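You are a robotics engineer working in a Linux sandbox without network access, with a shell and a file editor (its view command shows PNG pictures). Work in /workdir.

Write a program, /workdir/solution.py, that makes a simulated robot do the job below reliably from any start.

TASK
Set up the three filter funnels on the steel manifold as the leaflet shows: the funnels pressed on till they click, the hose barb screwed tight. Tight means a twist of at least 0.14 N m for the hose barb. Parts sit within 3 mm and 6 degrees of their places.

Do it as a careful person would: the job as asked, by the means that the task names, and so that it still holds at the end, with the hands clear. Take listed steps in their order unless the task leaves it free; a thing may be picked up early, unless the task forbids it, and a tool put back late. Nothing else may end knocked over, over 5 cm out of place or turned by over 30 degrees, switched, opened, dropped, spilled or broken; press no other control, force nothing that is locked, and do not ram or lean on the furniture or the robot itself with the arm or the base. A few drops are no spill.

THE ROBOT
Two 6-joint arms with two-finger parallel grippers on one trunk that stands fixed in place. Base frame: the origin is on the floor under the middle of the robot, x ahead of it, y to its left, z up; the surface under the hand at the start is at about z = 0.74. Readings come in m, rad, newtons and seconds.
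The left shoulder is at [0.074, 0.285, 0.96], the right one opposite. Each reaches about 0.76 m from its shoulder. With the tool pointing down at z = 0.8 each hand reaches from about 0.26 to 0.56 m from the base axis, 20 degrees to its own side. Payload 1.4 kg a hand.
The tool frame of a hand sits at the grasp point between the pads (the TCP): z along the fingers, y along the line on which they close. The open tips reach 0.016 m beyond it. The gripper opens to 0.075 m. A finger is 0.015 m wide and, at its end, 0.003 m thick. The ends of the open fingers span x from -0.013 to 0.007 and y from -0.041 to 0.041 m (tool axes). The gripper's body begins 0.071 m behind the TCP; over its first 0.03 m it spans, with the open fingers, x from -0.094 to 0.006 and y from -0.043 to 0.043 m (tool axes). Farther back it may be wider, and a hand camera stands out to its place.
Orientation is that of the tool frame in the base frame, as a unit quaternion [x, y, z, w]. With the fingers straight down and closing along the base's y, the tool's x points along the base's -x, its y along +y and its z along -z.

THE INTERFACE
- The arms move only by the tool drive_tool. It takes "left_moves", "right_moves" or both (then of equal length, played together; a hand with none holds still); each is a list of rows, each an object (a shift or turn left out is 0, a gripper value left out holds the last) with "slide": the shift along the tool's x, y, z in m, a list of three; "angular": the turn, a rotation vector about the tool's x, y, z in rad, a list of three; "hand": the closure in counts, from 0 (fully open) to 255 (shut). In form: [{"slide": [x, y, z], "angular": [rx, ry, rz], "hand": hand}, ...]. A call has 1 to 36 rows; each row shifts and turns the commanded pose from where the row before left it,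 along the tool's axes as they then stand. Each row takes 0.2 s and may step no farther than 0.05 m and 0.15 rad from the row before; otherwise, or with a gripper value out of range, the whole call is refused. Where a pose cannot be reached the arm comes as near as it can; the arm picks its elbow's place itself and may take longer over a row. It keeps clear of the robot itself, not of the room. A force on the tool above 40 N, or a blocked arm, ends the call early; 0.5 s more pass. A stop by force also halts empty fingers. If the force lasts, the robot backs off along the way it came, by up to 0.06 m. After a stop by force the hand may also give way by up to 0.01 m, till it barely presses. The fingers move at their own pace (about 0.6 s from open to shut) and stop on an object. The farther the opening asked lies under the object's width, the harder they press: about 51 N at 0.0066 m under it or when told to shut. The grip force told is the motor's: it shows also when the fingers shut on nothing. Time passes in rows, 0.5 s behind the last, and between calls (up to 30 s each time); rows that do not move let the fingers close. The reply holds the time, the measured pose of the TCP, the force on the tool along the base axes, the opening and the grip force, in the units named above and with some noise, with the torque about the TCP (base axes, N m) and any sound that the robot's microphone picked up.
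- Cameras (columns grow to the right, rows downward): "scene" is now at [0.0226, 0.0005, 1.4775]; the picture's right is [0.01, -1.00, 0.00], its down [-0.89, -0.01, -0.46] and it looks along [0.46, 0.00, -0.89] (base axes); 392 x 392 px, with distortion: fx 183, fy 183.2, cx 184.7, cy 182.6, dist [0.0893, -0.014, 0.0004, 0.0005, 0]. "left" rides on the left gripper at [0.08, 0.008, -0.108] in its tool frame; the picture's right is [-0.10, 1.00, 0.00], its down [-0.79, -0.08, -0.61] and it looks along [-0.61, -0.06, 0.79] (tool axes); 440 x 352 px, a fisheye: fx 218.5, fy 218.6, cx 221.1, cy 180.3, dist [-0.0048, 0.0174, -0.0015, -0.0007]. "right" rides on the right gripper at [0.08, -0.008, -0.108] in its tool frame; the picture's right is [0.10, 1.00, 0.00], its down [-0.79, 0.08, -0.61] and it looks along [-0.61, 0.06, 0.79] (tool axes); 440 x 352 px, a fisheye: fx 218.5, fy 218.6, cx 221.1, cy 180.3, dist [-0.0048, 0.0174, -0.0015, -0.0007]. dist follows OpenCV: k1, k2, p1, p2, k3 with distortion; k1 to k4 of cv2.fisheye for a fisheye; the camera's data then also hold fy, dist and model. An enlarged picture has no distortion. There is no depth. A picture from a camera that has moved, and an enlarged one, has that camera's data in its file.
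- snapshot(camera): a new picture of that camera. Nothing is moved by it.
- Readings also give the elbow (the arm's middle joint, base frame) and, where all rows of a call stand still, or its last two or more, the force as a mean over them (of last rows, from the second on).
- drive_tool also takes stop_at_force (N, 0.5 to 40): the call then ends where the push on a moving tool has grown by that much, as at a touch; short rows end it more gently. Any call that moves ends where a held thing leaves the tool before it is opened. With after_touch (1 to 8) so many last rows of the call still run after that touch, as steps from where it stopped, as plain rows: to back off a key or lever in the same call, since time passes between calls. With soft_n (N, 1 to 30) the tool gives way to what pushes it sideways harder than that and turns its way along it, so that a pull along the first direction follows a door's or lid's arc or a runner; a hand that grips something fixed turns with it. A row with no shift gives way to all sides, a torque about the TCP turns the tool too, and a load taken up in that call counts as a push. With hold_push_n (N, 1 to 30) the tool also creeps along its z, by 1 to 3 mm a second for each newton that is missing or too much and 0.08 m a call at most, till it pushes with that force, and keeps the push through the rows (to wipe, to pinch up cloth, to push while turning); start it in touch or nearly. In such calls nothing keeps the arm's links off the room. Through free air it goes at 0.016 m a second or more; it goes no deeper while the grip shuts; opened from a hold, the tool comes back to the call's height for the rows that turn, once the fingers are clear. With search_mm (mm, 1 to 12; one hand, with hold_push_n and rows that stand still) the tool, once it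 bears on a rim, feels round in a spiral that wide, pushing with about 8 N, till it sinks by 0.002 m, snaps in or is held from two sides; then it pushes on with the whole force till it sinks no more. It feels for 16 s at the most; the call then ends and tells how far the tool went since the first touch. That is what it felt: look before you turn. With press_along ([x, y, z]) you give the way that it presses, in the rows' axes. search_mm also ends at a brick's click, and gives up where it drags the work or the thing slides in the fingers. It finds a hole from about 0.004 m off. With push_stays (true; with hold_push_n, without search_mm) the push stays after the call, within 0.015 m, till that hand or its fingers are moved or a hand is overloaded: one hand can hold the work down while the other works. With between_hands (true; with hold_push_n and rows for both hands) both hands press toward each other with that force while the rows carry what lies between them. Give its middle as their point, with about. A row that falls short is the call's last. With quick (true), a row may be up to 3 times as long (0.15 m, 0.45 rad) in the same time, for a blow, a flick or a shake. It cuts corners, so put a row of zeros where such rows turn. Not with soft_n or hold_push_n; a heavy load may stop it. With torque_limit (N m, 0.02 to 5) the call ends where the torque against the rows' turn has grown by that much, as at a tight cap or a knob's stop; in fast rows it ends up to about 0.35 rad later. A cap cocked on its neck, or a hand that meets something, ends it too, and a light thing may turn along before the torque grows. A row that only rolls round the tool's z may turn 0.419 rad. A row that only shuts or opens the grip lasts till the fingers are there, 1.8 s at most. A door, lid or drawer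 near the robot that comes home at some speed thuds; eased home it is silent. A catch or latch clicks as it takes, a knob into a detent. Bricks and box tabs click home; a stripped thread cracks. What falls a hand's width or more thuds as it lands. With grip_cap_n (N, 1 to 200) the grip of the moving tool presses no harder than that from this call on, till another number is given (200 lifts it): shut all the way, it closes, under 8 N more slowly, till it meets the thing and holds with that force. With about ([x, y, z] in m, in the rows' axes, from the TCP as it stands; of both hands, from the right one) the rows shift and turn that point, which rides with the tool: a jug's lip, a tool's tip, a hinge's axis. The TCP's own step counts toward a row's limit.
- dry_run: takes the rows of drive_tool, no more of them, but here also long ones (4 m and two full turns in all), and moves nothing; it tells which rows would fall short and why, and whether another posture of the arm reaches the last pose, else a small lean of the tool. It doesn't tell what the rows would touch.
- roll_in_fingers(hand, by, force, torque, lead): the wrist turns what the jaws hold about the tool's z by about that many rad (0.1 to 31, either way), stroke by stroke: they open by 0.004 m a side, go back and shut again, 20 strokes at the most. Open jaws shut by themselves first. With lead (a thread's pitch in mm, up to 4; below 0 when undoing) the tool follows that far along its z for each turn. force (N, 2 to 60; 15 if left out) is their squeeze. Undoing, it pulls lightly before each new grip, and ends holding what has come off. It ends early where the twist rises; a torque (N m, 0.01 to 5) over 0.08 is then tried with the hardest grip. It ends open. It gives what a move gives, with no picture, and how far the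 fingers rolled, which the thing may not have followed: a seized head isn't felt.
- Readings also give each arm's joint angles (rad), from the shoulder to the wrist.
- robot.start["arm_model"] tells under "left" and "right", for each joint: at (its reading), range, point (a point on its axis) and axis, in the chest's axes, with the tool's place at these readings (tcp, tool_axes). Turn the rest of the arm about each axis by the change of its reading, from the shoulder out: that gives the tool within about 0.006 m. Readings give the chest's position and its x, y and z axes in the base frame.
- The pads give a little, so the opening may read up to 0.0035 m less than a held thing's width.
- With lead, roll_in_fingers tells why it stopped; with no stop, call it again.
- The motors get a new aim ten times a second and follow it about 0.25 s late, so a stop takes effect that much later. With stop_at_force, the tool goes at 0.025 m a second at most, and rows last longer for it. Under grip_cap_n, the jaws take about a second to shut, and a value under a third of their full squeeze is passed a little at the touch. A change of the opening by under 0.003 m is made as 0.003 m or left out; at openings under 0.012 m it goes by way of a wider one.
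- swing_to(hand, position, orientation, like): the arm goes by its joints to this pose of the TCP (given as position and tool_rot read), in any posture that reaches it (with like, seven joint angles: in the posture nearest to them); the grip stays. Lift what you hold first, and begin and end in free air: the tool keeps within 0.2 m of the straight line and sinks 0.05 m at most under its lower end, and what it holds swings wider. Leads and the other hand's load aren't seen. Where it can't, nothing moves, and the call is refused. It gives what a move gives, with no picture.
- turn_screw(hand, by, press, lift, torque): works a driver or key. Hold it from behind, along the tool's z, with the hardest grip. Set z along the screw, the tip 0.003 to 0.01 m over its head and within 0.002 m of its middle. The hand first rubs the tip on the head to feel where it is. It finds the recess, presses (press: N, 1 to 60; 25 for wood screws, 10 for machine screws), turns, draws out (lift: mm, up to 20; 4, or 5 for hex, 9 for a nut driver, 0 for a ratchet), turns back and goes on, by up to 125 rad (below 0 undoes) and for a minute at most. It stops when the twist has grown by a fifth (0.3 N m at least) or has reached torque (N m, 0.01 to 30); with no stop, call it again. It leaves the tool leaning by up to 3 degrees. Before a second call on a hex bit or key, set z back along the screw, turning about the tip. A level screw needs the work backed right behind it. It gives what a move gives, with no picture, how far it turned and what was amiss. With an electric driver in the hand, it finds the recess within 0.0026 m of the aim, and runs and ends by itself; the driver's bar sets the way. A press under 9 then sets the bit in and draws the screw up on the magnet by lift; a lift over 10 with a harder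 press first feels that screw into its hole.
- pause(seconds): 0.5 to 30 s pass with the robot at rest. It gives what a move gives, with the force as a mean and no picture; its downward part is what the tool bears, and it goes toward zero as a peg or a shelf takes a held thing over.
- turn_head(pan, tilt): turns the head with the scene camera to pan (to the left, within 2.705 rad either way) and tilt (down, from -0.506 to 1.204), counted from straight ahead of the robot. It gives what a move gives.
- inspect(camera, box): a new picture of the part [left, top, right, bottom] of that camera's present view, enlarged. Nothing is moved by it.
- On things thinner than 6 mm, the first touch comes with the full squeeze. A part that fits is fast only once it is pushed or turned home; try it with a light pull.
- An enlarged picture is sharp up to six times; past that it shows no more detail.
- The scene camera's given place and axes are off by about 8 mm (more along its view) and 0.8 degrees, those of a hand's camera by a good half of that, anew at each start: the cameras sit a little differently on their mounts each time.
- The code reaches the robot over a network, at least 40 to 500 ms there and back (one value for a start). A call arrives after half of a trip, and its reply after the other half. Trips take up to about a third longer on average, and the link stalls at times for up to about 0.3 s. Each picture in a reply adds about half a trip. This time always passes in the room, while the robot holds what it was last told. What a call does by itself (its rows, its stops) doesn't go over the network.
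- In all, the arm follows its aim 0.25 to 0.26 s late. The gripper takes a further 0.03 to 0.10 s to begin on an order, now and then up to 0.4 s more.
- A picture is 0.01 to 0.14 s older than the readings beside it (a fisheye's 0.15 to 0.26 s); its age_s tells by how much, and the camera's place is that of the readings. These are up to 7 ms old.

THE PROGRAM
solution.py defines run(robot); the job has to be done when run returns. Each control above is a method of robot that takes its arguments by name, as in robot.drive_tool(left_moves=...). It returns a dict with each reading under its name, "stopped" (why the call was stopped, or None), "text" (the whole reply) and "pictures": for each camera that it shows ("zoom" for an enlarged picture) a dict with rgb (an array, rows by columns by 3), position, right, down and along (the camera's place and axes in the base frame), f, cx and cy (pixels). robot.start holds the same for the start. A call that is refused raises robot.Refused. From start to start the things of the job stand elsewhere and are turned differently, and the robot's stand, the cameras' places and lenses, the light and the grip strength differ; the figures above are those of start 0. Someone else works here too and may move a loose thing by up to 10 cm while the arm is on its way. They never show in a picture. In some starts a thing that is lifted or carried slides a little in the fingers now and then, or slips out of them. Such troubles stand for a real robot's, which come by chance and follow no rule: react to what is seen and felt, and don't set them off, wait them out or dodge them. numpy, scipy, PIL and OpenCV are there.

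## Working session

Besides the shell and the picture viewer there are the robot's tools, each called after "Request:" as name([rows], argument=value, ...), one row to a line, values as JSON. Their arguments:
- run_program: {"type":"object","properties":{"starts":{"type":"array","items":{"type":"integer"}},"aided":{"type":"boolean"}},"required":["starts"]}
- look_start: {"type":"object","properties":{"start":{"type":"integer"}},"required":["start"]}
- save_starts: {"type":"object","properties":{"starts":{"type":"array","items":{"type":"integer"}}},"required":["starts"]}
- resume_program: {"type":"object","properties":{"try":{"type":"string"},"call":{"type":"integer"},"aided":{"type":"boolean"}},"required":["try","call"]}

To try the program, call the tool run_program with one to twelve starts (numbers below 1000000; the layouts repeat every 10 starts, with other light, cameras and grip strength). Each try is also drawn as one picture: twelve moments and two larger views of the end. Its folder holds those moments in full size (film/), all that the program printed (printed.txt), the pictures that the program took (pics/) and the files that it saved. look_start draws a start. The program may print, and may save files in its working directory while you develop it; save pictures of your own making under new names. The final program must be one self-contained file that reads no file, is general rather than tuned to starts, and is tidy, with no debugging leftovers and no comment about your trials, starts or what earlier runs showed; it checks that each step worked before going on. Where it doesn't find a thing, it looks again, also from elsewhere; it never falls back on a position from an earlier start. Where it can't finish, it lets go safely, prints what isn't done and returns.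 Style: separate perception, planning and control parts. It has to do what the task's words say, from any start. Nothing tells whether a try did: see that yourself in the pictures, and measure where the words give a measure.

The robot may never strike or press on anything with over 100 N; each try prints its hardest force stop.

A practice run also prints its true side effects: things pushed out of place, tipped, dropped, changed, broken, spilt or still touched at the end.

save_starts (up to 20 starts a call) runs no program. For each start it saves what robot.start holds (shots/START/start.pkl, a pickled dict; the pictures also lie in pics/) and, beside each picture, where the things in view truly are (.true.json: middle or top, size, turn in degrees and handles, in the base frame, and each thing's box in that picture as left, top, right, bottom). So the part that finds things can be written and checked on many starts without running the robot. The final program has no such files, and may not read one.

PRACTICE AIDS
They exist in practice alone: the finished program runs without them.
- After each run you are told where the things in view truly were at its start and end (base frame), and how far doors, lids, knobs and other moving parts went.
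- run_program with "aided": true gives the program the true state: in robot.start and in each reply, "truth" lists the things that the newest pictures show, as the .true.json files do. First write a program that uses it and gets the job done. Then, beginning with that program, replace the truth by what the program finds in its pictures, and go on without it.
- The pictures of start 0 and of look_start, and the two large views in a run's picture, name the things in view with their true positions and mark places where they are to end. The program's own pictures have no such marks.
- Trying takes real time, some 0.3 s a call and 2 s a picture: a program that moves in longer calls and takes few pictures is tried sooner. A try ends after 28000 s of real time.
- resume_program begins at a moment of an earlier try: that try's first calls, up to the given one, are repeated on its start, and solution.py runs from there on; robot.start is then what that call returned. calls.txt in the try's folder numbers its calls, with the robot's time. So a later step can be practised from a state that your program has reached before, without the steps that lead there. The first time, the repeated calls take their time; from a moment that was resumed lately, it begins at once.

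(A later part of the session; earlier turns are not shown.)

```bash
cd /workdir && cat src/g_ctrl.py src/e_zeyes.py; cat dev/log.py
```

```text
# ----------------------------------------------------------------------------
# Control
# ----------------------------------------------------------------------------
class Hand:
    """Drives one arm. Its joints are soft and stick, so they stay somewhat behind their aim."""

    ROWS, ROW_SHIFT, ROW_TURN = 36, 0.045, 0.14
    FRICTION = np.array([4, 5.5, 7, 6.5, 8, 8]) * 1e-3   # how far a moving joint trails its aim
    SHAKE = np.outer([2.8, -2.4, 2, -1.6, 1.3, -1, 0.7, -0.4, 0], FRICTION * (1, 1, 1, -1, 1, 1))

    def __init__(self, robot, world, side):
        self.robot, self.side, self.tool = robot, side, world.tools[side]
        self.arm, self.aim, self.adrift = self.tool.arm, self.tool.q, False
        self.part, self.grip, self.reply, self.heard, self.calibrated = None, None, robot.start, "", False
        sign = SIDES[side]
        self.aside = self.arm.joints(frame([0.16, 0.56 * sign, 0.97]) @ spin(2, 69 * DEG * sign) @ spin(1, np.pi))

    def drive(self, aims, rest=0, opening=None, **options):
        """Sends joint aims, one a row, and then rests for some rows."""
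        aims = np.vstack([self.aim, *aims])
        poses = self.arm.pose(aims)
        steps = [untwist(inv(a) @ b) for a, b in zip(poses, poses[1:])] + [np.zeros(6)] * rest
        rows = [{"slide": step[:3].tolist(), "angular": step[3:].tolist()} for step in steps]
        if opening is not None:
            rows[0]["hand"] = int(round(255 * (1 - min(opening / FULL_OPENING, 1))))
        for first in range(0, len(rows), self.ROWS):
            reply = self.reply = self.robot.drive_tool(**{self.side + "_moves": rows[first:first + self.ROWS]}, **options)
            self.tool.follow(self.arm.joints(told_pose(reply, self.side)))
            self.tool.width = reply[self.side + "_width"]
            self.heard += str(reply.get("heard", ""))
            for reason in [reply["stopped"]] + [line for line in reply["text"].splitlines() if "out of reach" in line]:
                if reason:
                    self.aim, self.adrift = self.tool.q, True
                    raise Stuck(f"the {self.side} arm stopped short: {reason}")
        self.aim = aims[-1]

    def glide(self, start, end, pace=1.0):
        """Aims from one posture to another that begin and end gently."""
        poses = self.arm.pose(np.linspace(start, end, 9))
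        steps = np.array([untwist(inv(a) @ b) for a, b in zip(poses, poses[1:])])
        rows = 8 * max(norm(steps[:, :3], axis=1).max() / self.ROW_SHIFT, norm(steps[:, 3:], axis=1).max() / self.ROW_TURN)
        shares = np.cumsum([0.5] + [1] * int(rows / pace + 0.2) + [0.4])
        return list(start + np.outer(shares / shares[-1], end - start))

    def move(self, corners, pace=1.0, rest=1, **options):
        """Aims at one posture after another in free air."""
        aims = [self.aim]
        for corner in corners:
            if abs(corner - aims[-1]).max() > 0.025 or corner is corners[-1]:
                aims += self.glide(aims[-1], self.arm.within(corner), pace)
        self.drive(aims[1:], rest, **options)

    def lean(self, q, force=0.0):
        """The aim at which the hand, in posture q, bears its part and presses it straight down."""
        if self.part is None:
            return q
        return q + self.tool.lean(q, force - self.part.kind.weight, (self.tool.poses(q) @ self.part.local)[:3, 3])

    def settle(self, pose, pace=0.25, **options):
        """Goes to a pose close by and shakes the joints free. Returns by how much they still miss it."""
        goal = self.arm.within(self.tool.joints(pose))
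        aim = self.lean(goal)
        self.drive(self.glide(self.aim, aim, pace) + list(aim + self.SHAKE), 1, **options)
        return self.tool.q - goal

    def hover(self, pose, **options):
        """Settles in free air. What the joints then still miss is learnt as an error of the aim."""
        for _ in range(3):
            miss = self.settle(pose, **options)
            self.aim = self.aim + 0.4 * np.clip(miss, -2 * self.FRICTION, 2 * self.FRICTION)
            if norm((self.tool.pose - pose)[:3, 3]) < 2 * MM:
                break

    def realign(self):
        """Learns the aim anew in free air, after a stop has shifted it."""
        aim = self.arm.within(self.tool.joints(shifted(self.tool.pose, 0.03 * UP)), 0.2)
        self.drive(self.glide(self.aim, aim) + list(aim + self.SHAKE), 2)
        self.aim, self.adrift = self.lean(self.tool.q), False

    def press(self, force):
        """Presses the part straight down from where it is, giving way to all sides. A hard press is a short one."""
        q = self.tool.q
        stiffness = 25 / self.arm.lag(q, self.lean(q, 25))
        peak, lasting = (self.lean(q, min(force, lag * stiffness)) for lag in (Arm.MOST_LAG, Arm.MOST_LASTING_LAG))
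        self.drive(self.glide(self.aim, peak, 0.5) + [peak] * 2 + self.glide(peak, lasting))

    def trace(self, poses, force=0.0):
        """Aims that take the hand through some poses that lie close together."""
        aims = [self.lean(q, force) for q in self.arm.within(self.tool.joints(poses))]
        return self.glide(self.aim, aims[0]) + aims[1:]

    def shut(self, force):
        self.drive([], 2, 0, grip_cap_n=force)

    def open(self, width):
        self.drive([], 2, width)

    def spans(self, grip):
        """Whether the fingers are as far apart as in a grip; the pads give a little."""
        return abs(self.tool.width + MM - grip.width) < 3.5 * MM

    def torque(self):
        """The torque on the hand about the upright through the part that it holds."""
        lever = (self.tool.pose - self.part.pose)[:3, 3]
        return (self.reply[self.side + "_moment"] + np.cross(lever, self.reply[self.side + "_ft_force"]))[2]

    def parked(self):
        return abs(self.aside - self.tool.q).max() < 0.1

    def clicked(self):
        return "snap" in self.heard or "click" in self.heard


class Eyes:
    """Takes pictures and hands them to the world."""

    MANIFOLD_SLIP, PART_SLIP = doubt((3, 3, 0), (0, 0, 1.2)), doubt(5, 8)

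    def __init__(self, robot, world):
        self.robot, self.world = robot, world

    def shoot(self, name, points=None, margin=0.012):
        """An enlarged picture of some points, or a wide one if there are none in view."""
        world, picture = self.world, None
        if points is not None:
            lens, ahead = world.lenses[name], carry(inv(world.cameras[name].pose), points)
            u = lens.project(ahead)
            half = max(np.ptp(u, axis=0).max() / 2 + margin * lens.f[0] / norm(ahead, axis=1).mean(), lens.size[0] / 12)
            box = np.clip((u.min(0) + u.max(0)) / 2 + [[-half], [half]], 0, lens.size).round().astype(int)
            if (box[1] - box[0]).min() > 0.6 * half:
                picture = Picture(self.robot.inspect(camera=name, box=box.ravel().tolist())["pictures"]["zoom"])
        picture = picture or Picture(self.robot.snapshot(camera=name)["pictures"][name])
        if name in SIDES:
            tool = world.tools[name]
            tool.follow(tool.arm.joints(picture.told @ inv(world.mounts[name])))
        return picture

    def track(self, name, picture, bodies, slip=None, least=0.55):
        """Corrects the world by where a picture shows some bodies. Tells whether it does show them.

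        The first of them may have shifted by `slip` or a few times that, if this explains the picture better.
        """
        world = self.world
        fit = world.fit(name, picture, bodies)
        for scale, enough, gain in ((1, 0.85, 0.04), (3.5, 0.62, 0.15)):
            if fit and fit.quality < enough and slip is not None:
                known = world.belief.cov.copy()
                bodies[0].loosen(scale * slip)
                wider = world.fit(name, picture, bodies)
                if wider.quality > max(fit.quality + gain, least):
                    fit = wider
                else:
                    world.belief.cov = known
        if not fit or fit.quality < least:
            return False
        if bodies[0] in world.parts and world.tint(name, picture, bodies[0], bodies[0].pose @ twist(fit.z[:6])) < 0.4:
            return False
        world.accept(fit)
        return True

    def glance(self, side):
        """Finds where a hand is from all that its camera sees, and notes what is gone. Tells whether all fits."""
        world, picture = self.world, self.shoot(side)
        for part in world.loose():
            part.loosen(doubt((0.7, 0.7, 0.1), 0.7))
        self.track(side, picture, world.assembly() + [world.board] + world.loose())
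        for part in world.loose():
            world.review(side, picture, part)
        if not self.track(side, picture, world.assembly(), self.MANIFOLD_SLIP):
            world.review(side, picture, world.manifold)
        return self.track(side, picture, world.assembly() + [world.board] + world.loose())

    def examine(self, side, part):
        """Takes a close look at a loose part, which is lost if it isn't there."""
        world, pose, spot = self.world, part.pose, part.middle
        picture = self.shoot(side, carry(pose, part.shape.skin), 0.018)
        if world.confirm(side, picture, part, [(0, pose)], 0.75) and part.near(pose, 3 * MM, 5 * DEG):
            return True
        others = [(0, other) for tilt in part.kind.rests for other in world.rest_poses(part.kind, tilt, spot, 16)]
        return world.confirm(side, picture, part, [(0.03, pose)] + others)

    def watch(self, side, part, place=None):
        """Looks at a part, if so asked together with its seat. Tells whether the part was seen."""
        world = self.world
        seats = [] if place is None else [shifted(world.seat(part.kind, place), -0.015 * UP)]
        picture = self.shoot(side, np.vstack([carry(pose, part.shape.skin) for pose in [part.pose] + seats]))
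        if seats and not self.track(side, picture, world.assembly(), self.MANIFOLD_SLIP):
            fit = world.fit(side, picture, world.assembly())
            if fit and fit.quality < 0.4:
                world.manifold.state = "lost"
                raise Stuck("the manifold is no longer where it was")
        if part.state != "seated":
            part.loosen(doubt(1.5, 2))
        # In front of the leaflet, half of a white part's outline may not show.
        return self.track(side, picture, [part], self.PART_SLIP, 0.43 if "white" in part.kind.paint else 0.55)

    def survey(self):
        """Looks over the table with the head camera for what is lost."""
        world = self.world
        if not world.find_fixtures("scene", self.shoot("scene")):
            return
        for spots in world.haunts():
            tiles = [(self.shoot("scene", [spot], 0.15), spot) for spot in spots if world.lost()]
            for picture, _ in tiles:
                self.track("scene", picture, [world.manifold, world.board])
            world.find_parts("scene", tiles, 0.125)
import pickle, functools
np.set_printoptions(suppress=True, precision=1, linewidth=200, floatmode='fixed')
PICS=[]; JOB=[]
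def nm(w,t): return t.kind.name if getattr(t,'kind',0) else 'manifold' if t is w.manifold else 'board' if t is w.board else 'tool'
def state(w,name):
    return dict(cam=w.cameras[name].pose,things=[(nm(w,t),t.state,t.pose) for t in w.things()],tools={k:(t.pose,t.width) for k,t in w.tools.items()})
def wrapm(cls,name,before=None,after=None):
    f=getattr(cls,name)
    def g(*a,**k):
        if before: before(*a,**k)
        r=f(*a,**k)
        if after: after(r,*a,**k)
        return r
    setattr(cls,name,g)
def _shot(pic,s,name,*a,**k):
    PICS.append(dict(tag=name,name=name,rgb=cv2.imencode('.png',pic.rgb)[1],f=pic.f[0],fy=pic.f[1],cx=pic.centre[0],cy=pic.centre[1],model=pic.model,dist=pic.dist,**state(s.world,name))); pic.n=len(PICS)-1
    print('\n   pic',pic.n,name,end=' ')
wrapm(Eyes,'shoot',after=_shot)
def _fit(f,w,name,pic,bodies):
    if f:
        f.tag=(name,pic,bodies)
        if bodies[0].__dict__.get('state')!='lost':
            if pic.model=='fisheye' and len(bodies)==1:
                if f.quality<.62 and f.share>.6: print('| REVIEW',nm(w,bodies[0])[-4:],'q%.2f sh%.2f'%(f.quality,f.share),end=' ')
                return
            print('|',nm(w,bodies[0])[-4:] if len(bodies)==1 else 'all','q%.2f s%.0f'%(f.quality,f.surprise),end=' ')
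            if len(bodies)==1 and getattr(bodies[0],'kind',0): print('t%.2f'%w.tint(name,pic,bodies[0],bodies[0].pose@twist(f.z)),end=' ')
            if len(bodies)==1 and (norm(f.z[:3])>.001 or norm(f.z[3:5])>DEG): print(f.z[:3]*1e3,f.z[3:5]/DEG,end=' ')
wrapm(World,'fit',after=_fit)
def _acc(r,w,f): PICS[f.tag[1].n].update(state(w,f.tag[0])); w.last=f
wrapm(World,'accept',after=_acc)
def _conf(r,w,name,pic,part,*a,**k):
    if r: PICS[pic.n].update(state(w,name))
    if r or name!='scene': print('\n      confirm',pic.n,part.kind.name,r,*(['q%.2f s%.0f t%.2f'%(w.last.quality,w.last.surprise,w.tint(name,pic,part,part.pose)),part.middle*1e3,'tilt %.0f'%(angle(part.pose[:3,2],UP)/DEG)] if r else []),end=' ')
wrapm(World,'confirm',after=_conf)
def report(tag):
    def f(r,h,*a,**k):
        r=h.reply; w=JOB[0].world; s=''
        if h.part:
            p=h.part; seat=min((w.seat(p.kind,y) for y in p.kind.places),key=lambda T:norm((T-p.pose)[:3,3]))
            if norm((seat-p.pose)[:2,3])<.03: s='off %s tilt %s'%((p.pose-seat)[:3,3]*1e3,p.pose[:2,2]/DEG)
        if tag=='settle': s+=' err %s'%((h.tool.pose-a[0])[:3,3]*1e3)
        else: s+=' %s'%(a[0] if np.isscalar(a[0]) else '')
        print('\n   ',tag,s,'F',np.array(r.get(h.side+'_mean force',r[h.side+'_ft_force'])),'w%.1f'%(h.tool.width*1e3),np.round((h.aim-h.tool.q)*1e3).astype(int),end=' ')
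    return f
for n in ('settle','press','shut'): wrapm(Hand,n,after=report(n))
def _drv(r,h,*a,**k):
    if 'heard' in h.reply: print('HEARD',h.reply['heard'],end=' ')
wrapm(Hand,'drive',after=_drv)
wrapm(Job,'__init__',after=lambda r,s,robot:JOB.append(s))
wrapm(Skills,'pick',before=lambda s,h,part,grip:print('\nPICK',part.kind.name,h.side,'pitch %.0f'%(grip.pitch/DEG),part.middle*1e3,'t',max(x.reply['time'] for x in s.hands.values()),end=' '))
wrapm(Skills,'put_down',before=lambda s,h,T:print('\nPUT',T[:3,3]*1e3,'tilt %.0f'%(angle(T[:3,2],UP)/DEG),end=' '))
wrapm(Skills,'insert',before=lambda s,h,y:print('\nINSERT',y,end=' '))
wrapm(World,'sits',after=lambda r,w,p,y:print('\n    SITS',r,(p.middle-carry(w.seat(p.kind,y),p.shape.middle))*1e3,p.pose[:2,2]/DEG,end=' '))
wrapm(Hand,'torque',after=lambda r,h:print('M %.2f'%r,end=' '))
class Cap(Exception): pass
_drive=Hand.drive
def _drive2(h,aims,*a,**k):
    a0=h.aim
    try: return _drive(h,aims,*a,**k)
    except Stuck:
        print('\n  STOP',np.round(1e3*np.vstack([a0,*aims,h.tool.q])[[0,1,-2,-1]]).astype(int).tolist(),len(aims),a,k,h.reply[h.side+'_ft_force'],h.reply.get('heard','')); raise
Hand.drive=_drive2
MISS=[]
def _miss(s,kind):
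    if any(p.kind is kind for p in s.world.lost()): MISS.append(1)
    else: MISS.clear()
    if len(MISS)>2 and s.fumbles>1: raise Cap()
wrapm(Job,'search',before=_miss)
def _cap(r,h,*a,**k):
    if h.reply['time']>CAP[0]: raise Cap()
CAP=[1700]
wrapm(Hand,'drive',after=_cap)
wrapm(Eyes,'watch',after=lambda r,s,side,p,y=None:y is None or print('h %.1f'%((p.pose-s.world.seat(p.kind,y))[2,3]*1e3),end=' '))
import io
SNAPS=[]
def snap(tag):
    job=JOB[0]; names={id(v):('g',k) for k,v in globals().items() if isinstance(v,(Kind,Shape)) or isinstance(v,type) and v.__module__==Job.__module__}
    for k in ('BASE','SUPPORT','FUNNEL','LID','BARB'):
        names[id(globals()[k].shape)]=('g',k+'.shape')
        for i,g in enumerate(globals()[k].grips): names[id(g)]=('g',k+'.grips[%d]'%i)
    names[id(job.eyes.robot)]=('g','None'); names[id(job.troubles)]=('g','None')
    for h in job.hands.values(): names[id(h.reply)]=('g','None')
    for l in job.world.lenses.values(): names[id(l.rgb)]=('g','None')
    if hasattr(job.world,'last'): names[id(job.world.last)]=('g','None')
    class Pk(pickle.Pickler):
        def persistent_id(s,o): return names.get(id(o))
    b=io.BytesIO(); Pk(b).dump(job); SNAPS.append((tag,len(PICS),b.getvalue())); print(' <snap %d>'%(len(SNAPS)-1),end=' ')
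wrapm(Job,'recover',before=lambda s:snap('recover'))
wrapm(Job,'step',before=lambda s:snap('step'))
def logged(f):
    def g(robot):
        try: f(robot)
        except Cap: print('Not done: dev time cap')
        finally: pickle.dump(PICS,open('log.pkl','wb')); pickle.dump(SNAPS,open('snaps.pkl','wb')); print('\n'+' '*1900+'.')
    return g

run=logged(run)
```

```bash
cd /workdir && for s in 8 9; do echo "=== $s"; awk '/PICK hose barb right/{p=1} p' runs/028_start$s/printed.txt | cut -c1-220 | awk '/press off/{exit} {print}'; done
```

```text
=== 8
PICK hose barb right pitch 60 [ 376.4 -231.6  763.0] t 877.2 
   pic 113 right | all q0.83 s3 | REVIEW barb q0.62 sh1.00 | all q0.87 s0 | all q0.83 s0 
   pic 114 right 
      confirm 114 hose barb False 
      confirm 114 hose barb True q0.73 s1 t1.00 [ 378.9 -232.4  762.3] tilt 90 
    settle  err [-0.4 -0.2  0.0] F [-0.5  0.0 -0.2] w45.0 [ 0  2 -1  2 -2  1] 
    shut  30 F [ 0.1 -0.2  0.2] w24.8 [-1 -1  0  0 -2 -2] 
INSERT -0.17200000000000001 
   pic 115 right | all q0.85 s1 | all q0.78 s0 | all q0.78 s0 | all q0.85 s0 
   pic 116 right | all q0.77 s2 | all q0.81 s3 | barb q0.66 s0 t1.00 | barb q0.67 s0 t1.00 h 38.2 
    settle off [ 1.5 -1.0 15.2] tilt [0.0 0.0] err [ 1.5 -1.0  0.2] F [-1.0 -0.2 -0.8] w24.8 [  2 -11  14 -10  -7   6] 
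   pic 117 right | all q0.77 s7 | all q0.80 s6 | barb q0.72 s0 t1.00 | barb q0.73 s0 t1.00 h 15.0 
    settle off [ 3.8  0.4 10.1] tilt [-0.7 -0.7] err [3.5 0.1 4.5] F [0.0 0.1 0.3] w24.8 [ 2  1  5  3  9 -3] 
    settle off [-1.6 -0.6 14.2] tilt [ 0.3 -0.2] err [-1.5 -0.7 -0.8] F [-0.1 -0.2 -0.2] w24.8 [ 3 -3 -7  1 -6  4] 
   pic 118 right | all q0.81 s4 | all q0.82 s4 | barb q0.74 s0 t1.00 | barb q0.74 s0 t1.00 h 13.6 
    settle off [3.5 1.0 9.8] tilt [-0.7 -0.6] err [3.2 0.8 4.2] F [ 1.0 -1.6  2.2] w24.8 [-1  3  0  9  9 -8] 
    settle off [ 0.4 -0.2 15.3] tilt [ 0.1 -0.1] err [ 0.4 -0.2  0.3] F [-0.5 -0.6 -0.4] w24.8 [ 1 -4  0  2 -6  0] 
   pic 119 right | all q0.78 s3 | all q0.79 s2 | barb q0.73 s0 t1.00 | barb q0.75 s0 t1.00 h 15.1 
    settle off [ 4.2  1.7 10.1] tilt [-0.3 -0.7] err [2.1 1.5 4.5] F [1.1 0.0 1.2] w24.8 [ 0  2  3  0  9 -3] 
    settle off [ 0.9  0.5 14.0] tilt [-0.2  0.0] err [ 0.9  0.5 -1.0] F [-0.4 -0.4  0.0] w24.8 [-2 -4 -4 12 -8 -3] 
   pic 120 right | all q0.82 s4 | all q0.82 s3 | barb q0.74 s0 t1.00 | barb q0.74 s0 t1.00 h 13.9 
    settle off [0.8 1.9 9.8] tilt [-0.7 -0.5] err [ 1.5 -0.0  4.3] F [1.0 0.0 1.3] w24.8 [ 2  8 -7  8  5 -3] 
    settle off [-1.2  0.1 15.5] tilt [ 0.5 -0.0] err [-1.1  0.1  0.5] F [ 1.4  0.5 -0.1] w24.8 [ 2 -2 -3 -1 -8 -3] 
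   pic 121 right | all q0.81 s2 | all q0.81 s2 | barb q0.76 s0 t1.00 | barb q0.77 s0 t1.00 h 15.3 
    settle off [ 0.3  1.6 10.0] tilt [-0.4 -0.6] err [1.2 3.1 4.4] F [0.1 1.2 0.3] w24.8 [-2  7 -6  9  9 -6] Trying again: the hose barb doesn't go into its seat.
 <snap 21>  <snap 22> 
INSERT -0.17200000000000001 
   pic 122 right | all q0.83 s2 | all q0.75 s0 | all q0.76 s0 | all q0.83 s0 
   pic 123 right | all q0.82 s4 | all q0.83 s4 | barb q0.65 s0 t1.00 | barb q0.65 s0 t1.00 h 34.2 
    settle off [-1.4 -0.5 12.7] tilt [-0.1  0.1] err [-1.4 -0.5 -2.3] F [-0.2 -0.5 -0.9] w24.8 [  2  -4 -11   5  -6   6] 
    settle off [ 0.9 -1.1 16.7] tilt [-0.0  0.1] err [ 0.8 -1.0  1.7] F [ 0.3 -0.3  0.8] w24.8 [ 2 -1  4 -7 -9  1] 
    settle off [ 1.1  0.3 14.4] tilt [-0.2 -0.2] err [ 1.0  0.2 -0.7] F [ 0.3  0.0 -0.3] w24.8 [-2 -5 -3  9 -3 -3] 
   pic 124 right | all q0.80 s5 | all q0.79 s2 | barb q0.74 s0 t1.00 | barb q0.74 s0 t1.00 h 14.5 
    settle off [1.8 1.4 9.7] tilt [-0.5 -0.4] err [1.6 1.3 4.1] F [-0.5  0.5  0.4] w24.8 [-2  4 -1  1  3 -2] 
    settle off [ 1.5  0.5 18.2] tilt [-0.2 -0.0] err [1.4 0.5 3.2] F [-0.1  0.0 -0.4] w24.8 [-1  3  2 -3 -7 -4] 
    settle off [-0.5 -0.2 15.1] tilt [-0.0  0.1] err [-0.5 -0.2  0.2] F [ 0.4 -0.3  0.0] w24.8 [ 1 -2 -2 -4 -9  7] 
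   pic 125 right | all q0.78 s2 | all q0.80 s2 | barb q0.75 s0 t1.00 | barb q0.75 s0 t1.00 h 14.9 
    settle off [1.9 1.1 9.7] tilt [-0.6 -0.6] err [1.7 0.9 4.1] F [-0.4  0.2  1.2] w24.8 [ 1  3  1 -2  6  0] 
    settle off [-0.7  0.8 13.6] tilt [ 0.2 -0.1] err [-0.7  0.8 -1.4] F [-0.8  0.1 -1.1] w24.8 [-3 -4 -8 10 -7 -7] 
   pic 126 right | all q0.80 s4 | all q0.80 s3 | barb q0.74 s2 t1.00 [-0.1 -0.1 -1.9] [-0.2 -0.3] | barb q0.73 s0 t1.00 [-0.1 -0.1 -1.9] [-0.2 -0.3] h 11.3 
    settle off [ 3.9  0.6 10.1] tilt [-0.6 -0.4] err [1.7 0.4 4.6] F [0.1 0.8 1.7] w24.8 [ 0  6 -2  1  2 -2] 
    settle off [ 0.2 -0.2 15.2] tilt [ 0.2 -0.1] err [ 0.3 -0.3  0.2] F [ 1.4  0.2 -0.5] w24.8 [ 2 -7  4 -8 -6  3] 
   pic 127 right | all q0.76 s2 | all q0.76 s2 | barb q0.72 s0 t1.00 | barb q0.74 s0 t1.00 h 15.0 
    settle off [2.6 0.9 9.7] tilt [-1.0 -0.2] err [ 3.1 -0.9  4.1] F [0.6 0.0 1.6] w24.8 [  2   9  -8  18   2 -11] 
    settle off [ 0.9  0.7 18.2] tilt [-0.2 -0.2] err [0.9 0.6 3.1] F [ 1.5  0.0 -0.9] w24.8 [ 0  3 -1  0 -4 -1] 
    settle off [ 1.0 -0.1 14.8] tilt [0.0 0.3] err [ 1.0 -0.0 -0.2] F [-0.2  0.3 -0.4] w24.8 [ -2  -4   2   2 -11  -6] 
   pic 128 right | all q0.76 s3 | all q0.76 s1 | barb q0.74 s0 t1.00 | barb q0.74 s0 t1.00 h 14.9 
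    settle off [0.3 0.1 8.5] tilt [-0.5 -0.5] err [1.1 1.7 2.9] F [-0.6 -1.2  0.5] w24.8 [ 2  3 -5  7  4 -4] Trying again: the hose barb doesn't go into its seat.
 <snap 23>  <snap 24> 
PUT [ 397.4 -273.3  760.9] tilt 90 
   pic 129 right | all q0.86 s1 | all q0.93 s1 | all q0.87 s1 
   pic 130 right | barb q0.78 s0 t0.87 | barb q0.78 s0 t0.87 
    settle  err [1.4 0.8 1.1] F [ 0.6 -0.4  1.1] w24.8 [-2 -5 10  0  0 -4]  <snap 25> 
PICK hose barb right pitch 60 [ 415.4 -289.0  761.9] t 1017.1 
   pic 131 right | all q0.83 s2 | all q0.86 s1 | all q0.83 s1 
   pic 132 right 
      confirm 132 hose barb True q0.75 s0 t1.00 [ 415.6 -289.0  761.9] tilt 89 
    settle  err [-0.1  0.1 -0.2] F [ 0.5  0.2 -0.1] w43.8 [-1 -4  4 -3  2 -3] 
    shut  30 F [-0.1 -0.1  0.0] w24.9 [ 0 -4  4 -3  2  3] 
INSERT -0.17200000000000001 
   pic 133 right | all q0.78 s2 | all q0.69 s0 | all q0.69 s0 | all q0.79 s0 
   pic 134 right | all q0.75 s2 | all q0.76 s1 | barb q0.64 s2 t1.00 [ 1.7 -0.2 -2.6] [-0.3  0.5] | barb q0.65 s1 t1.00 [ 2.5 -0.2 -2.6] [-0.4  0.8] h 34.7 
    settle off [ 0.3  0.8 13.6] tilt [-0.2  0.1] err [ 0.2  0.9 -1.4] F [ 0.2 -0.3 -0.2] w24.5 [  0  -2 -11  16  -8  -8] 
   pic 135 right | all q0.75 s6 | all q0.75 s2 | barb q0.72 s0 t1.00 | barb q0.71 s0 t1.00 h 13.2 
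    settle off [1.5 1.3 9.5] tilt [-0.6 -0.6] err [1.3 1.1 3.9] F [-0.6 -1.8  2.8] w24.5 [ 2  4 -3  4  5 -3] 
    settle off [-0.5  0.8 13.8] tilt [ 0.2 -0.2] err [-0.5  0.7 -1.2] F [ 0.7  1.0 -1.3] w24.5 [-2 -6 -5  4 -6 -6] 
   pic 136 right | all q0.72 s4 | all q0.72 s3 | barb q0.71 s0 t1.00 | barb q0.70 s0 t1.00 h 13.4 
    settle off [1.3 0.7 9.2] tilt [-0.5 -0.2] err [1.1 0.5 3.6] F [-0.9 -1.8  2.3] w24.5 [ 1  4 -1 -3  0  0] 
    settle off [-0.6  0.5 14.1] tilt [ 0.1 -0.1] err [-0.6  0.5 -0.9] F [ 1.0 -0.2  0.0] w24.5 [-1 -6 -2 -3 -7  4] 
   pic 137 right | all q0.72 s2 | all q0.72 s2 | barb q0.72 s0 t1.00 | barb q0.72 s0 t1.00 h 13.9 
    settle off [ 3.2  0.3 10.1] tilt [-0.6 -0.2] err [1.0 0.2 4.5] F [0.0 0.5 0.0] w24.5 [ 1  6  0 -8  0  4] 
    settle off [-0.9 -0.8 14.8] tilt [ 0.2 -0.1] err [-0.9 -0.8 -0.2] F [-0.2  0.1 -1.0] w24.5 [  3  -5   1 -13  -7  10] 
   pic 138 right | all q0.72 s3 | all q0.73 s2 | barb q0.68 s0 t1.00 | barb q0.70 s0 t1.00 h 14.5 
    settle off [1.1 0.7 9.5] tilt [-0.5 -0.3] err [ 1.9 -1.2  3.9] F [-0.7  0.2  0.3] w24.5 [ 2  2  4 -9  1  1] 
    settle off [ 3.0  0.4 17.5] tilt [-0.5 -0.2] err [2.8 0.3 2.4] F [-0.6 -0.1 -0.9] w24.5 [ 0 -2  3  5 -3 -3] 
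    settle off [-0.2  0.3 14.8] tilt [ 0.3 -0.2] err [-0.1  0.2 -0.2] F [-0.9 -0.2 -0.6] w24.5 [ 1 -7  3 -8 -4  3] 
   pic 139 right | all q0.74 s2 | all q0.76 s1 | barb q0.69 s0 t1.00 | barb q0.73 s0 t1.00 h 14.7 
    settle off [ 0.7 -0.5  7.0] tilt [-0.5 -0.1] err [1.5 1.2 1.4] F [ 0.9 -0.7 -1.1] w24.5 [-1  0 -3  8 -3 -2] 
=== 9
PICK hose barb right pitch 60 [311.5 182.2 762.5] t 604.6 
   pic 101 right | all q0.75 s0 | all q0.15 s0 | all q0.17 s0 | all q0.34 s1 | all q0.74 s0 
   pic 102 right 
      confirm 102 hose barb False 
      confirm 102 hose barb True q0.72 s0 t0.96 [311.8 181.8 762.2] tilt 90 
    settle  err [-0.2 -0.2 -0.2] F [0.3 0.6 0.5] w45.0 [ 1  0 -3  2  2 -1] 
    shut  30 F [-0.0 -0.2 -0.1] w24.9 [ 2  0 -2 -3 -2  3] 
INSERT -0.17200000000000001 
   pic 103 right | all q0.76 s6 | all q0.67 s1 | all q0.65 s1 | all q0.78 s1 
   pic 104 right | all q0.42 s6 | all q0.57 s8 | all q0.57 s5 | barb q0.52 s0 t1.00 [ 0.0 -0.2 -0.2] [-0.8  0.9] | barb q0.52 s0 t1.00 [-1.9 -0.3 -0.6] [-0.9  2.3] | barb q0.51 s0 t1.00 [-2.1 -0.3 -0.6] [-0.9  2.4] h 37.
 <snap 18>  <snap 19> 
INSERT -0.17200000000000001 
   pic 105 right | all q0.80 s4 | all q0.70 s0 | all q0.71 s1 | all q0.81 s0 
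   pic 106 right | all q0.67 s2 | all q0.76 s7 | barb q0.63 s2 t1.00 [-0.4 -0.1 -3.6] [-0.5 -0.0] | barb q0.63 s0 t1.00 [-0.7 -0.1 -3.6] [-0.4 -0.1] h 29.1 
    settle off [ 0.4  0.9 15.9] tilt [-0.0  0.1] err [0.4 1.0 0.9] F [-0.1 -0.7 -0.4] w24.6 [-2 -2  2 -4 -9  2] 
   pic 107 right | all q0.72 s5 | all q0.73 s6 | barb q0.64 s0 t1.00 | barb q0.65 s0 t1.00 h 15.9 
    settle off [ 3.0  2.3 10.4] tilt [-0.5 -0.8] err [2.8 1.9 4.8] F [ 0.3 -1.0  1.1] w24.6 [ 0  0  6 -2  9 -6] 
    settle off [ 0.9  0.1 14.1] tilt [-0.1 -0.1] err [ 0.8 -0.0 -0.9] F [ 1.0 -0.4 -0.3] w24.6 [ 2 -8  1  2 -6  3] 
   pic 108 right | all q0.72 s5 | all q0.72 s4 | barb q0.70 s0 t1.00 | barb q0.70 s0 t1.00 h 13.9 
    settle off [ 3.3  0.8 10.3] tilt [-0.8 -0.5] err [3.0 0.6 4.7] F [0.3 0.3 1.2] w24.6 [  1  -2  11 -11   5  11] 
    settle off [ 0.3  0.1 14.7] tilt [-0.0 -0.2] err [ 0.3 -0.0 -0.3] F [-0.2  0.3 -0.4] w24.6 [ 1 -9  4 -8 -5  7] 
   pic 109 right | all q0.72 s3 | all q0.72 s3 | barb q0.71 s0 t1.00 | barb q0.71 s0 t1.00 h 14.6 
    settle off [ 4.8  1.1 10.2] tilt [-0.5 -0.5] err [2.6 0.9 4.6] F [-0.4  0.2  1.5] w24.6 [-1  1  5 -2  5 -6] 
    settle off [ 0.1  0.9 17.0] tilt [ 0.0 -0.1] err [0.2 0.9 2.0] F [ 0.2 -1.4 -0.5] w24.6 [-3  0  2 -6 -7  1] 
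    settle off [-0.0  0.5 13.5] tilt [-0.2  0.1] err [-0.1  0.5 -1.5] F [-0.1  0.1 -1.0] w24.6 [-1 -3 -8 12 -8 -4] 
   pic 110 right | all q0.73 s4 | all q0.73 s4 | barb q0.68 s0 t1.00 | barb q0.68 s0 t1.00 h 13.3 
    settle off [ 0.3  3.9 10.2] tilt [-0.4 -0.8] err [1.1 1.8 4.5] F [-0.9 -0.3 -0.1] w24.6 [-1  4 -2  0 10 -4] 
    settle off [ 1.3  0.9 15.3] tilt [-0.0 -0.1] err [1.3 0.8 0.3] F [ 0.0  0.5 -0.4] w24.6 [ 0 -6  3  1 -7 -1] 
   pic 111 right | all q0.74 s2 | all q0.75 s3 | barb q0.69 s0 t1.00 | barb q0.68 s0 t1.00 [-0.7  0.0 -0.2] [0.1 1.2] h 14.9 
    settle off [-0.0 -1.3  8.9] tilt [-0.1 -0.3] err [0.9 0.3 3.3] F [-0.4 -0.1  0.8] w24.6 [ 2  2  1 -3  0 -2] Trying again: the hose barb doesn't go into its seat.
 <snap 20>  <snap 21> 
PUT [ 333.8 -320.5  760.9] tilt 90 
   pic 112 right | all q0.80 s1 | all q0.75 s1 | all q0.85 s0 | all q0.85 s0 
   pic 113 right | barb q0.75 s0 t0.87 [0.1 0.0 0.4] [-0.0 -1.1] | barb q0.76 s0 t0.87 [0.1 0.0 0.4] [-0.0 -1.1] 
    settle  err [ 0.1 -0.2  1.3] F [-1.3 -0.4 -0.9] w24.6 [ 2 -2  4  2  0  2]  <snap 22> 
PICK hose barb right pitch 60 [ 348.5 -334.9  762.2] t 693.0 
   pic 114 right | all q0.76 s1 | all q0.83 s0 | all q0.84 s0 | all q0.76 s0 
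   pic 115 right 
      confirm 115 hose barb True q0.75 s0 t1.00 [ 349.2 -335.8  762.5] tilt 89 
    settle  err [-0.4 -0.1 -0.8] F [ 0.6 -1.0 -0.7] w44.4 [ 0 -2 -2  3  2 -1] 
    shut  30 F [-0.0  0.1  0.1] w24.9 [ 0 -1 -2  2  1 -1] 
INSERT -0.17200000000000001 
   pic 116 right | all q0.78 s3 | all q0.70 s1 | all q0.71 s0 | all q0.79 s0 
   pic 117 right | all q0.73 s5 | all q0.75 s2 | barb q0.52 s0 t1.00 [-0.1 -0.0 -0.4] [-0.3  1.5] | barb q0.51 s0 t1.00 [ 0.2 -0.1 -0.4] [-0.6  1.6] | barb q0.51 s0 t1.00 [ 0.2 -0.1 -0.4] [-0.6  1.6] h 38.4 Trying again:
 <snap 23>  <snap 24> 
INSERT -0.17200000000000001 
   pic 118 right | all q0.75 s1 | all q0.67 s0 | all q0.68 s0 | all q0.76 s0 
   pic 119 right | all q0.68 s3 | all q0.69 s2 | barb q0.60 s0 t1.00 [ 1.4  0.3 -0.1] [0.1 0.5] | barb q0.58 s0 t1.00 [3.3 0.3 0.2] [-0.0 -1.0] | barb q0.56 s0 t1.00 [3.9 0.4 0.3] [-0.0 -1.2] h 35.4 
    settle off [-0.2  0.4 14.5] tilt [-0.0  0.1] err [-0.2  0.5 -0.5] F [ 0.7  0.3 -0.6] w24.9 [ 0 -3 -5  1 -6 -2] 
   pic 120 right | all q0.66 s5 | all q0.67 s4 | barb q0.67 s1 t1.00 [2.0 0.1 0.5] [-0.0 -1.3] | barb q0.65 s0 t1.00 [2.6 0.2 0.6] [ 0.0 -1.6] h 14.9 
    settle off [-0.6  0.4  5.9] tilt [ 0.2 -0.2] err [-0.5  0.3  0.3] F [0.1 0.4 0.2] w24.9 [-1 -2 -4 -2 -6 -1] 
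```

```bash
cd /workdir && cat dev/v1.py && OMP_NUM_THREADS=1 python3 dev/v1.py 028_start3 3 1 101 102 103 106 108 109
```

```text
exec(open('/workdir/dev/lib.py').read())
# v1.py run cols scale idx...   (negative scale: no overlay)
P=pickle.load(open(glob.glob('/workdir/runs/%s*'%sys.argv[1])[0]+'/log.pkl','rb'))
SH={k.name:k.shape for k in STEPS}; SH.update(manifold=manifold_shape(),board=board_shape())
sc=float(sys.argv[3]); ims=[]
for i in sys.argv[4:]:
    d=P[int(i)]; p=Picture(dict(d,rgb=d["rgb"] if d["rgb"].ndim==3 else cv2.imdecode(d["rgb"],1),position=[0,0,0],right=EX,down=EY,along=UP))
    fing=[(sh,T@frame(e*w/2*EY)) for T,w in d['tools'].values() for e,sh in FINGERS.items()]
    S=[Sighting(p,d['cam'],SH[n],T,[(SH[m],U) for m,_,U in d['things'] if U is not T and m!='board']+fing,7) for n,_,T in d['things']] if sc>0 else []
    im=draw(p,S,scale=abs(sc)); cv2.putText(im,'%s %s'%(i,d['tag']),(3,14),0,.5,(0,160,0),1); ims.append(im)
mont(ims,'/workdir/tmp/a.png',int(sys.argv[2]))
```

View /workdir/tmp/a.png

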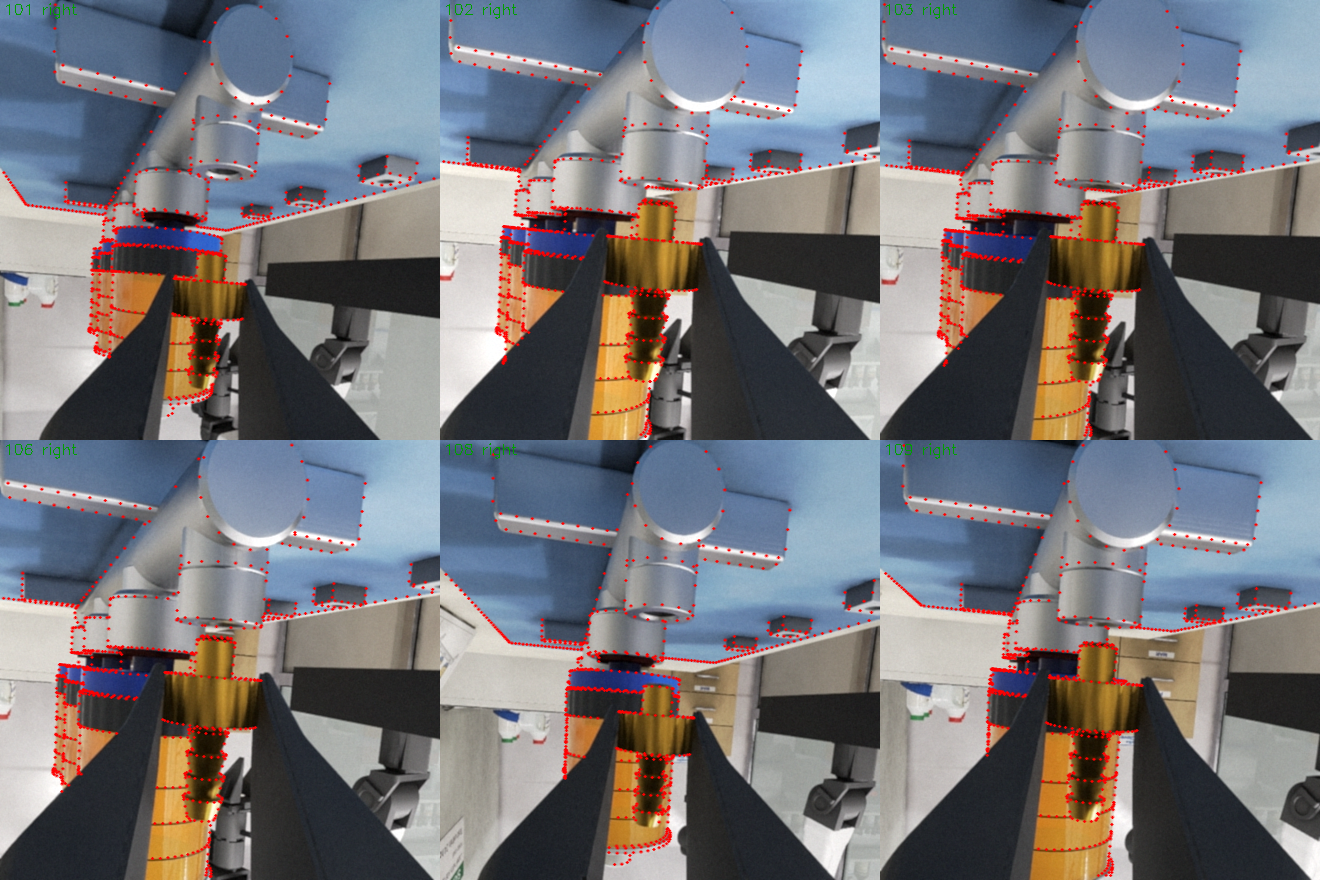

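```bash
cd /workdir && cat src/b_models.py | head -130
```

```text
# ----------------------------------------------------------------------------
# Models of the kit and of the robot
# ----------------------------------------------------------------------------
SIDES = {"left": 1, "right": -1}
TABLE_HEIGHT, BOARD_THICKNESS = 0.74, 8 * MM
CUPS, PORT = (-100 * MM, 0.0, 100 * MM), -172 * MM
LEAFLET = 0.2   # from the board's middle to the leaflet's foot
UPSIDE_DOWN = [*range(100, 151, 5), *range(-150, -99, 5)]   # pitches of the fingers on a part that lies on its head
HOLDERS = ((-105.1, -60), (-105.1, 40.1), (-105.1, 140.2), (-30, 325.3))


class Grip:
    """A way to hold a round part: across it at some height, with the fingers pitched against its axis.

    `pad` is the spot on the pads that meets the part; the fingertips keep between the heights `span`.
    """

    def __init__(self, pitch, height, width, pad, span=(-99, 99), cost=0.0):
        self.pitch, self.width, self.cost = pitch * DEG, width * MM, cost
        turn = spin(1, np.pi + self.pitch)
        tips = height + (np.array([(6.3, 0, 15.6), (-5, 0, 15.6)]) - pad) @ turn[:3, 2]
        height += max(span[0] - tips.min(), 0) if abs(pitch) < 90 else min(span[1] - tips.max(), 0)
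        self.local = shifted(turn, (pad - height * turn[:3, 2]) * MM)   # the part's pose in the tool frame


def grips(pitches, *args, **options):
    return [Grip(pitch, *args, **options) for pitch in pitches]


class Kind:
    """One sort of part. All are round; z runs from the foot up the axis."""

    def __init__(self, name, shape, paint, holds, rests, stands, seat, depth, weight, push, topple=None, places=CUPS):
        self.name, self.shape, self.grips = name, shape, holds
        self.height, self.radius = shape.high[2], shape.high[0]
        self.paint = paint                    # the colour of each cylinder; none for a bore
        self.rests = np.array(rests) * DEG    # tilts at which it can lie still, the likeliest first
        self.stands = np.array(stands) * DEG  # tilts at which the robot may put it down
        self.topple = topple                  # a tilt from which it falls to a better one, and that one
        self.places = places                  # where along the manifold one of them belongs
        self.seat = seat * MM                 # height of its foot in the finished manifold
        self.depth = depth * MM               # how far it goes into its seat
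        self.weight = weight                  # in newtons
        self.push = push                      # the most newtons that it takes to bring it home


def barb_shape():
    shape = Shape().cylinder(0, 10, 4.9, bevel=(1, 0), ends=(True, False)).cylinder(10, 22, 12.85, ends=(False, False))
    for z in (24.4, 30.4, 36.4, 42.4):
        shape.cylinder(z, min(z + 6, 48), 5.3, ends=(True, False), taper=1.6)
    return shape.ring(10, 12.5).ring(22, 12.5).ring(48, 3.8)


BASE = Kind("filter base",
            Shape().cylinder(0, 27, 13.45, bevel=(2, 0), ends=(True, False)).cylinder(26.8, 34.6, 27)
            .cylinder(34.6, 43, 22.7).ring(43, 6.3),
            ("dark", "blue", "blue"), grips([*range(-50, 76, 5), *UPSIDE_DOWN], 31, 54, (0, 0, 7), (-99, 40)),
            rests=(0, 62, 180), stands=[0], seat=43, depth=17, weight=0.4, push=12, topple=(78, 62))
SUPPORT = Kind("filter support",
               Shape().cylinder(0, 11.7, 5, bevel=(1, 0), ends=(True, False)).cylinder(11.7, 19, 20),
               ("white",) * 2, grips([*range(-35, 66, 5), *UPSIDE_DOWN], 15.3, 40, (0, 0, 9), (12.5, 16.5)),
               rests=(0, 35, 180, 90), stands=[0], seat=74.5, depth=12, weight=0.1, push=6, topple=(72, 35))
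FUNNEL = Kind("filter funnel",
              Shape().cylinder(0, 12.2, 27.8).cylinder(12.2, 70, 27, ends=(False, True)).cylinder(-0.1, 70.1, 23.6)
              .ring(30.3, 27.1).ring(43.4, 27.1).ring(56.4, 27.1),
              ("dark", "amber", None),
              grips(range(-120, 121, 6), 42, 54, (-3, 0, 0)) + grips(range(-96, 97, 6), 54, 54, (0, 0, 7), cost=0.6),
              rests=(91, 0, 180), stands=[91, 0], seat=78, depth=8, weight=0.4, push=28)
LID = Kind("funnel lid",
           Shape().cylinder(0, 7.3, 22.6, ends=(True, False)).cylinder(7.3, 9.7, 28.5).cylinder(9.7, 25, 8, bevel=(0, 1.5)),
           ("white",) * 3, grips(range(-25, 66, 5), 19, 16, (0, 0, 9), (13, 99)) + grips(UPSIDE_DOWN, 8.5, 57, (0, 0, 7)),
           rests=(0, 18, 144, 180), stands=[0], seat=141.5, depth=7, weight=0.15, push=6, topple=(62, 0))
BARB = Kind("hose barb", barb_shape(), ("amber",) * 6, grips(range(-120, 121, 6), 16, 26, (0, 0, 9)),
            rests=(90, 108, 52, 0), stands=[90], seat=44, depth=10, weight=0.6, push=3, places=[PORT])
STEPS = (BASE, SUPPORT, FUNNEL, LID, BARB)


def board_shape():
    shape = Shape().box((-165, -380, -8), (165, 380, 0), uprights=False, spacing=60)
    for x, y in HOLDERS:
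        shape.box((x - 12.6, y - 12.6, 0), (x + 12.6, y + 12.6, 13)).ring(13, 5.4, frame([x * MM, y * MM, 0]))
    return shape


def manifold_shape():
    shape = Shape().cylinder(-189, 160, 13, axis_frame([0, 0, 26 * MM], EY))
    for y in (-140, 145):
        shape.box((-55, y - 6.5, 0), (55, y + 6.5, 21.7))
    for y in CUPS:
        shape.cylinder(42.3, 60, 18.4, frame(y * EY)).ring(60, 14.4, frame(y * EY))
    return shape.cylinder(36, 54, 11, frame(PORT * EY), ends=(False, True)).ring(54, 5.4, frame(PORT * EY)).ring(41, 11.1, frame(PORT * EY))


def finger_shape(side):
    """One finger in the tool frame, with its pad at y = 0."""
    cuts = [(15.6, -5, 3), (-11, -28, 7), (-37, -56, 17), (-50, -92, 23), (-66, -94, 23)]
    slices = [[(x, side * y, z) for x in (6.3, back) for y in (0, thick)] for z, back, thick in cuts]
    shape = Shape()
    for a, b, spacing in zip(slices, slices[1:], (6, 14, 30, 40)):
        shape.block(a + b, spacing)
    return shape


def finger_outline(width):
    """The outline of both fingers as the hand's own camera sees it."""
    line = np.array([(6.7, 22.3, -48.1), (6.6, 9.4, -17.3), (6.3, 7.4, -11.3), (6.3, 2.6, 15.6), (5.4, 0.2, 15.6),
                     (-4.8, 0.1, 15.5), (-16.3, 0, 2.3), (-29.7, 0.9, -12.9), (-54, 2.5, -36.7)])
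    line[:, 1] += width / MM / 2
    return Shape().polyline(line).polyline(line * (1, -1, 1))


FINGERS = {side: finger_shape(side) for side in (1, -1)}
PALM = (Shape().box((-94, -44, -92), (6, 44, -64), spacing=30)
        .cylinder(-200, -92, 32, frame([-44 * MM, 0, 0]))
        .box((-15, -13, -128), (75, 13, -110), spacing=30).box((68, -22, -135), (105, 22, -99)))
LIMB = Shape().cylinder(-40, 300, 55)
FULL_OPENING = 75 * MM


def hand_corners(width):
    """The points of the hand that stand out most."""
    half = width / MM / 2
    corners = np.array([(6.3, half + 3, 15.6), (-5, half + 3, 15.6), (-92, half + 23, -50), (-94, half + 23, -70),
                        (6, half + 23, -50), (6, half + 23, -70), (105, 22, -99), (105, 22, -135), (-76, 20, -200)])
    return np.vstack([corners, corners * (1, -1, 1)]) * MM


class Arm:
```

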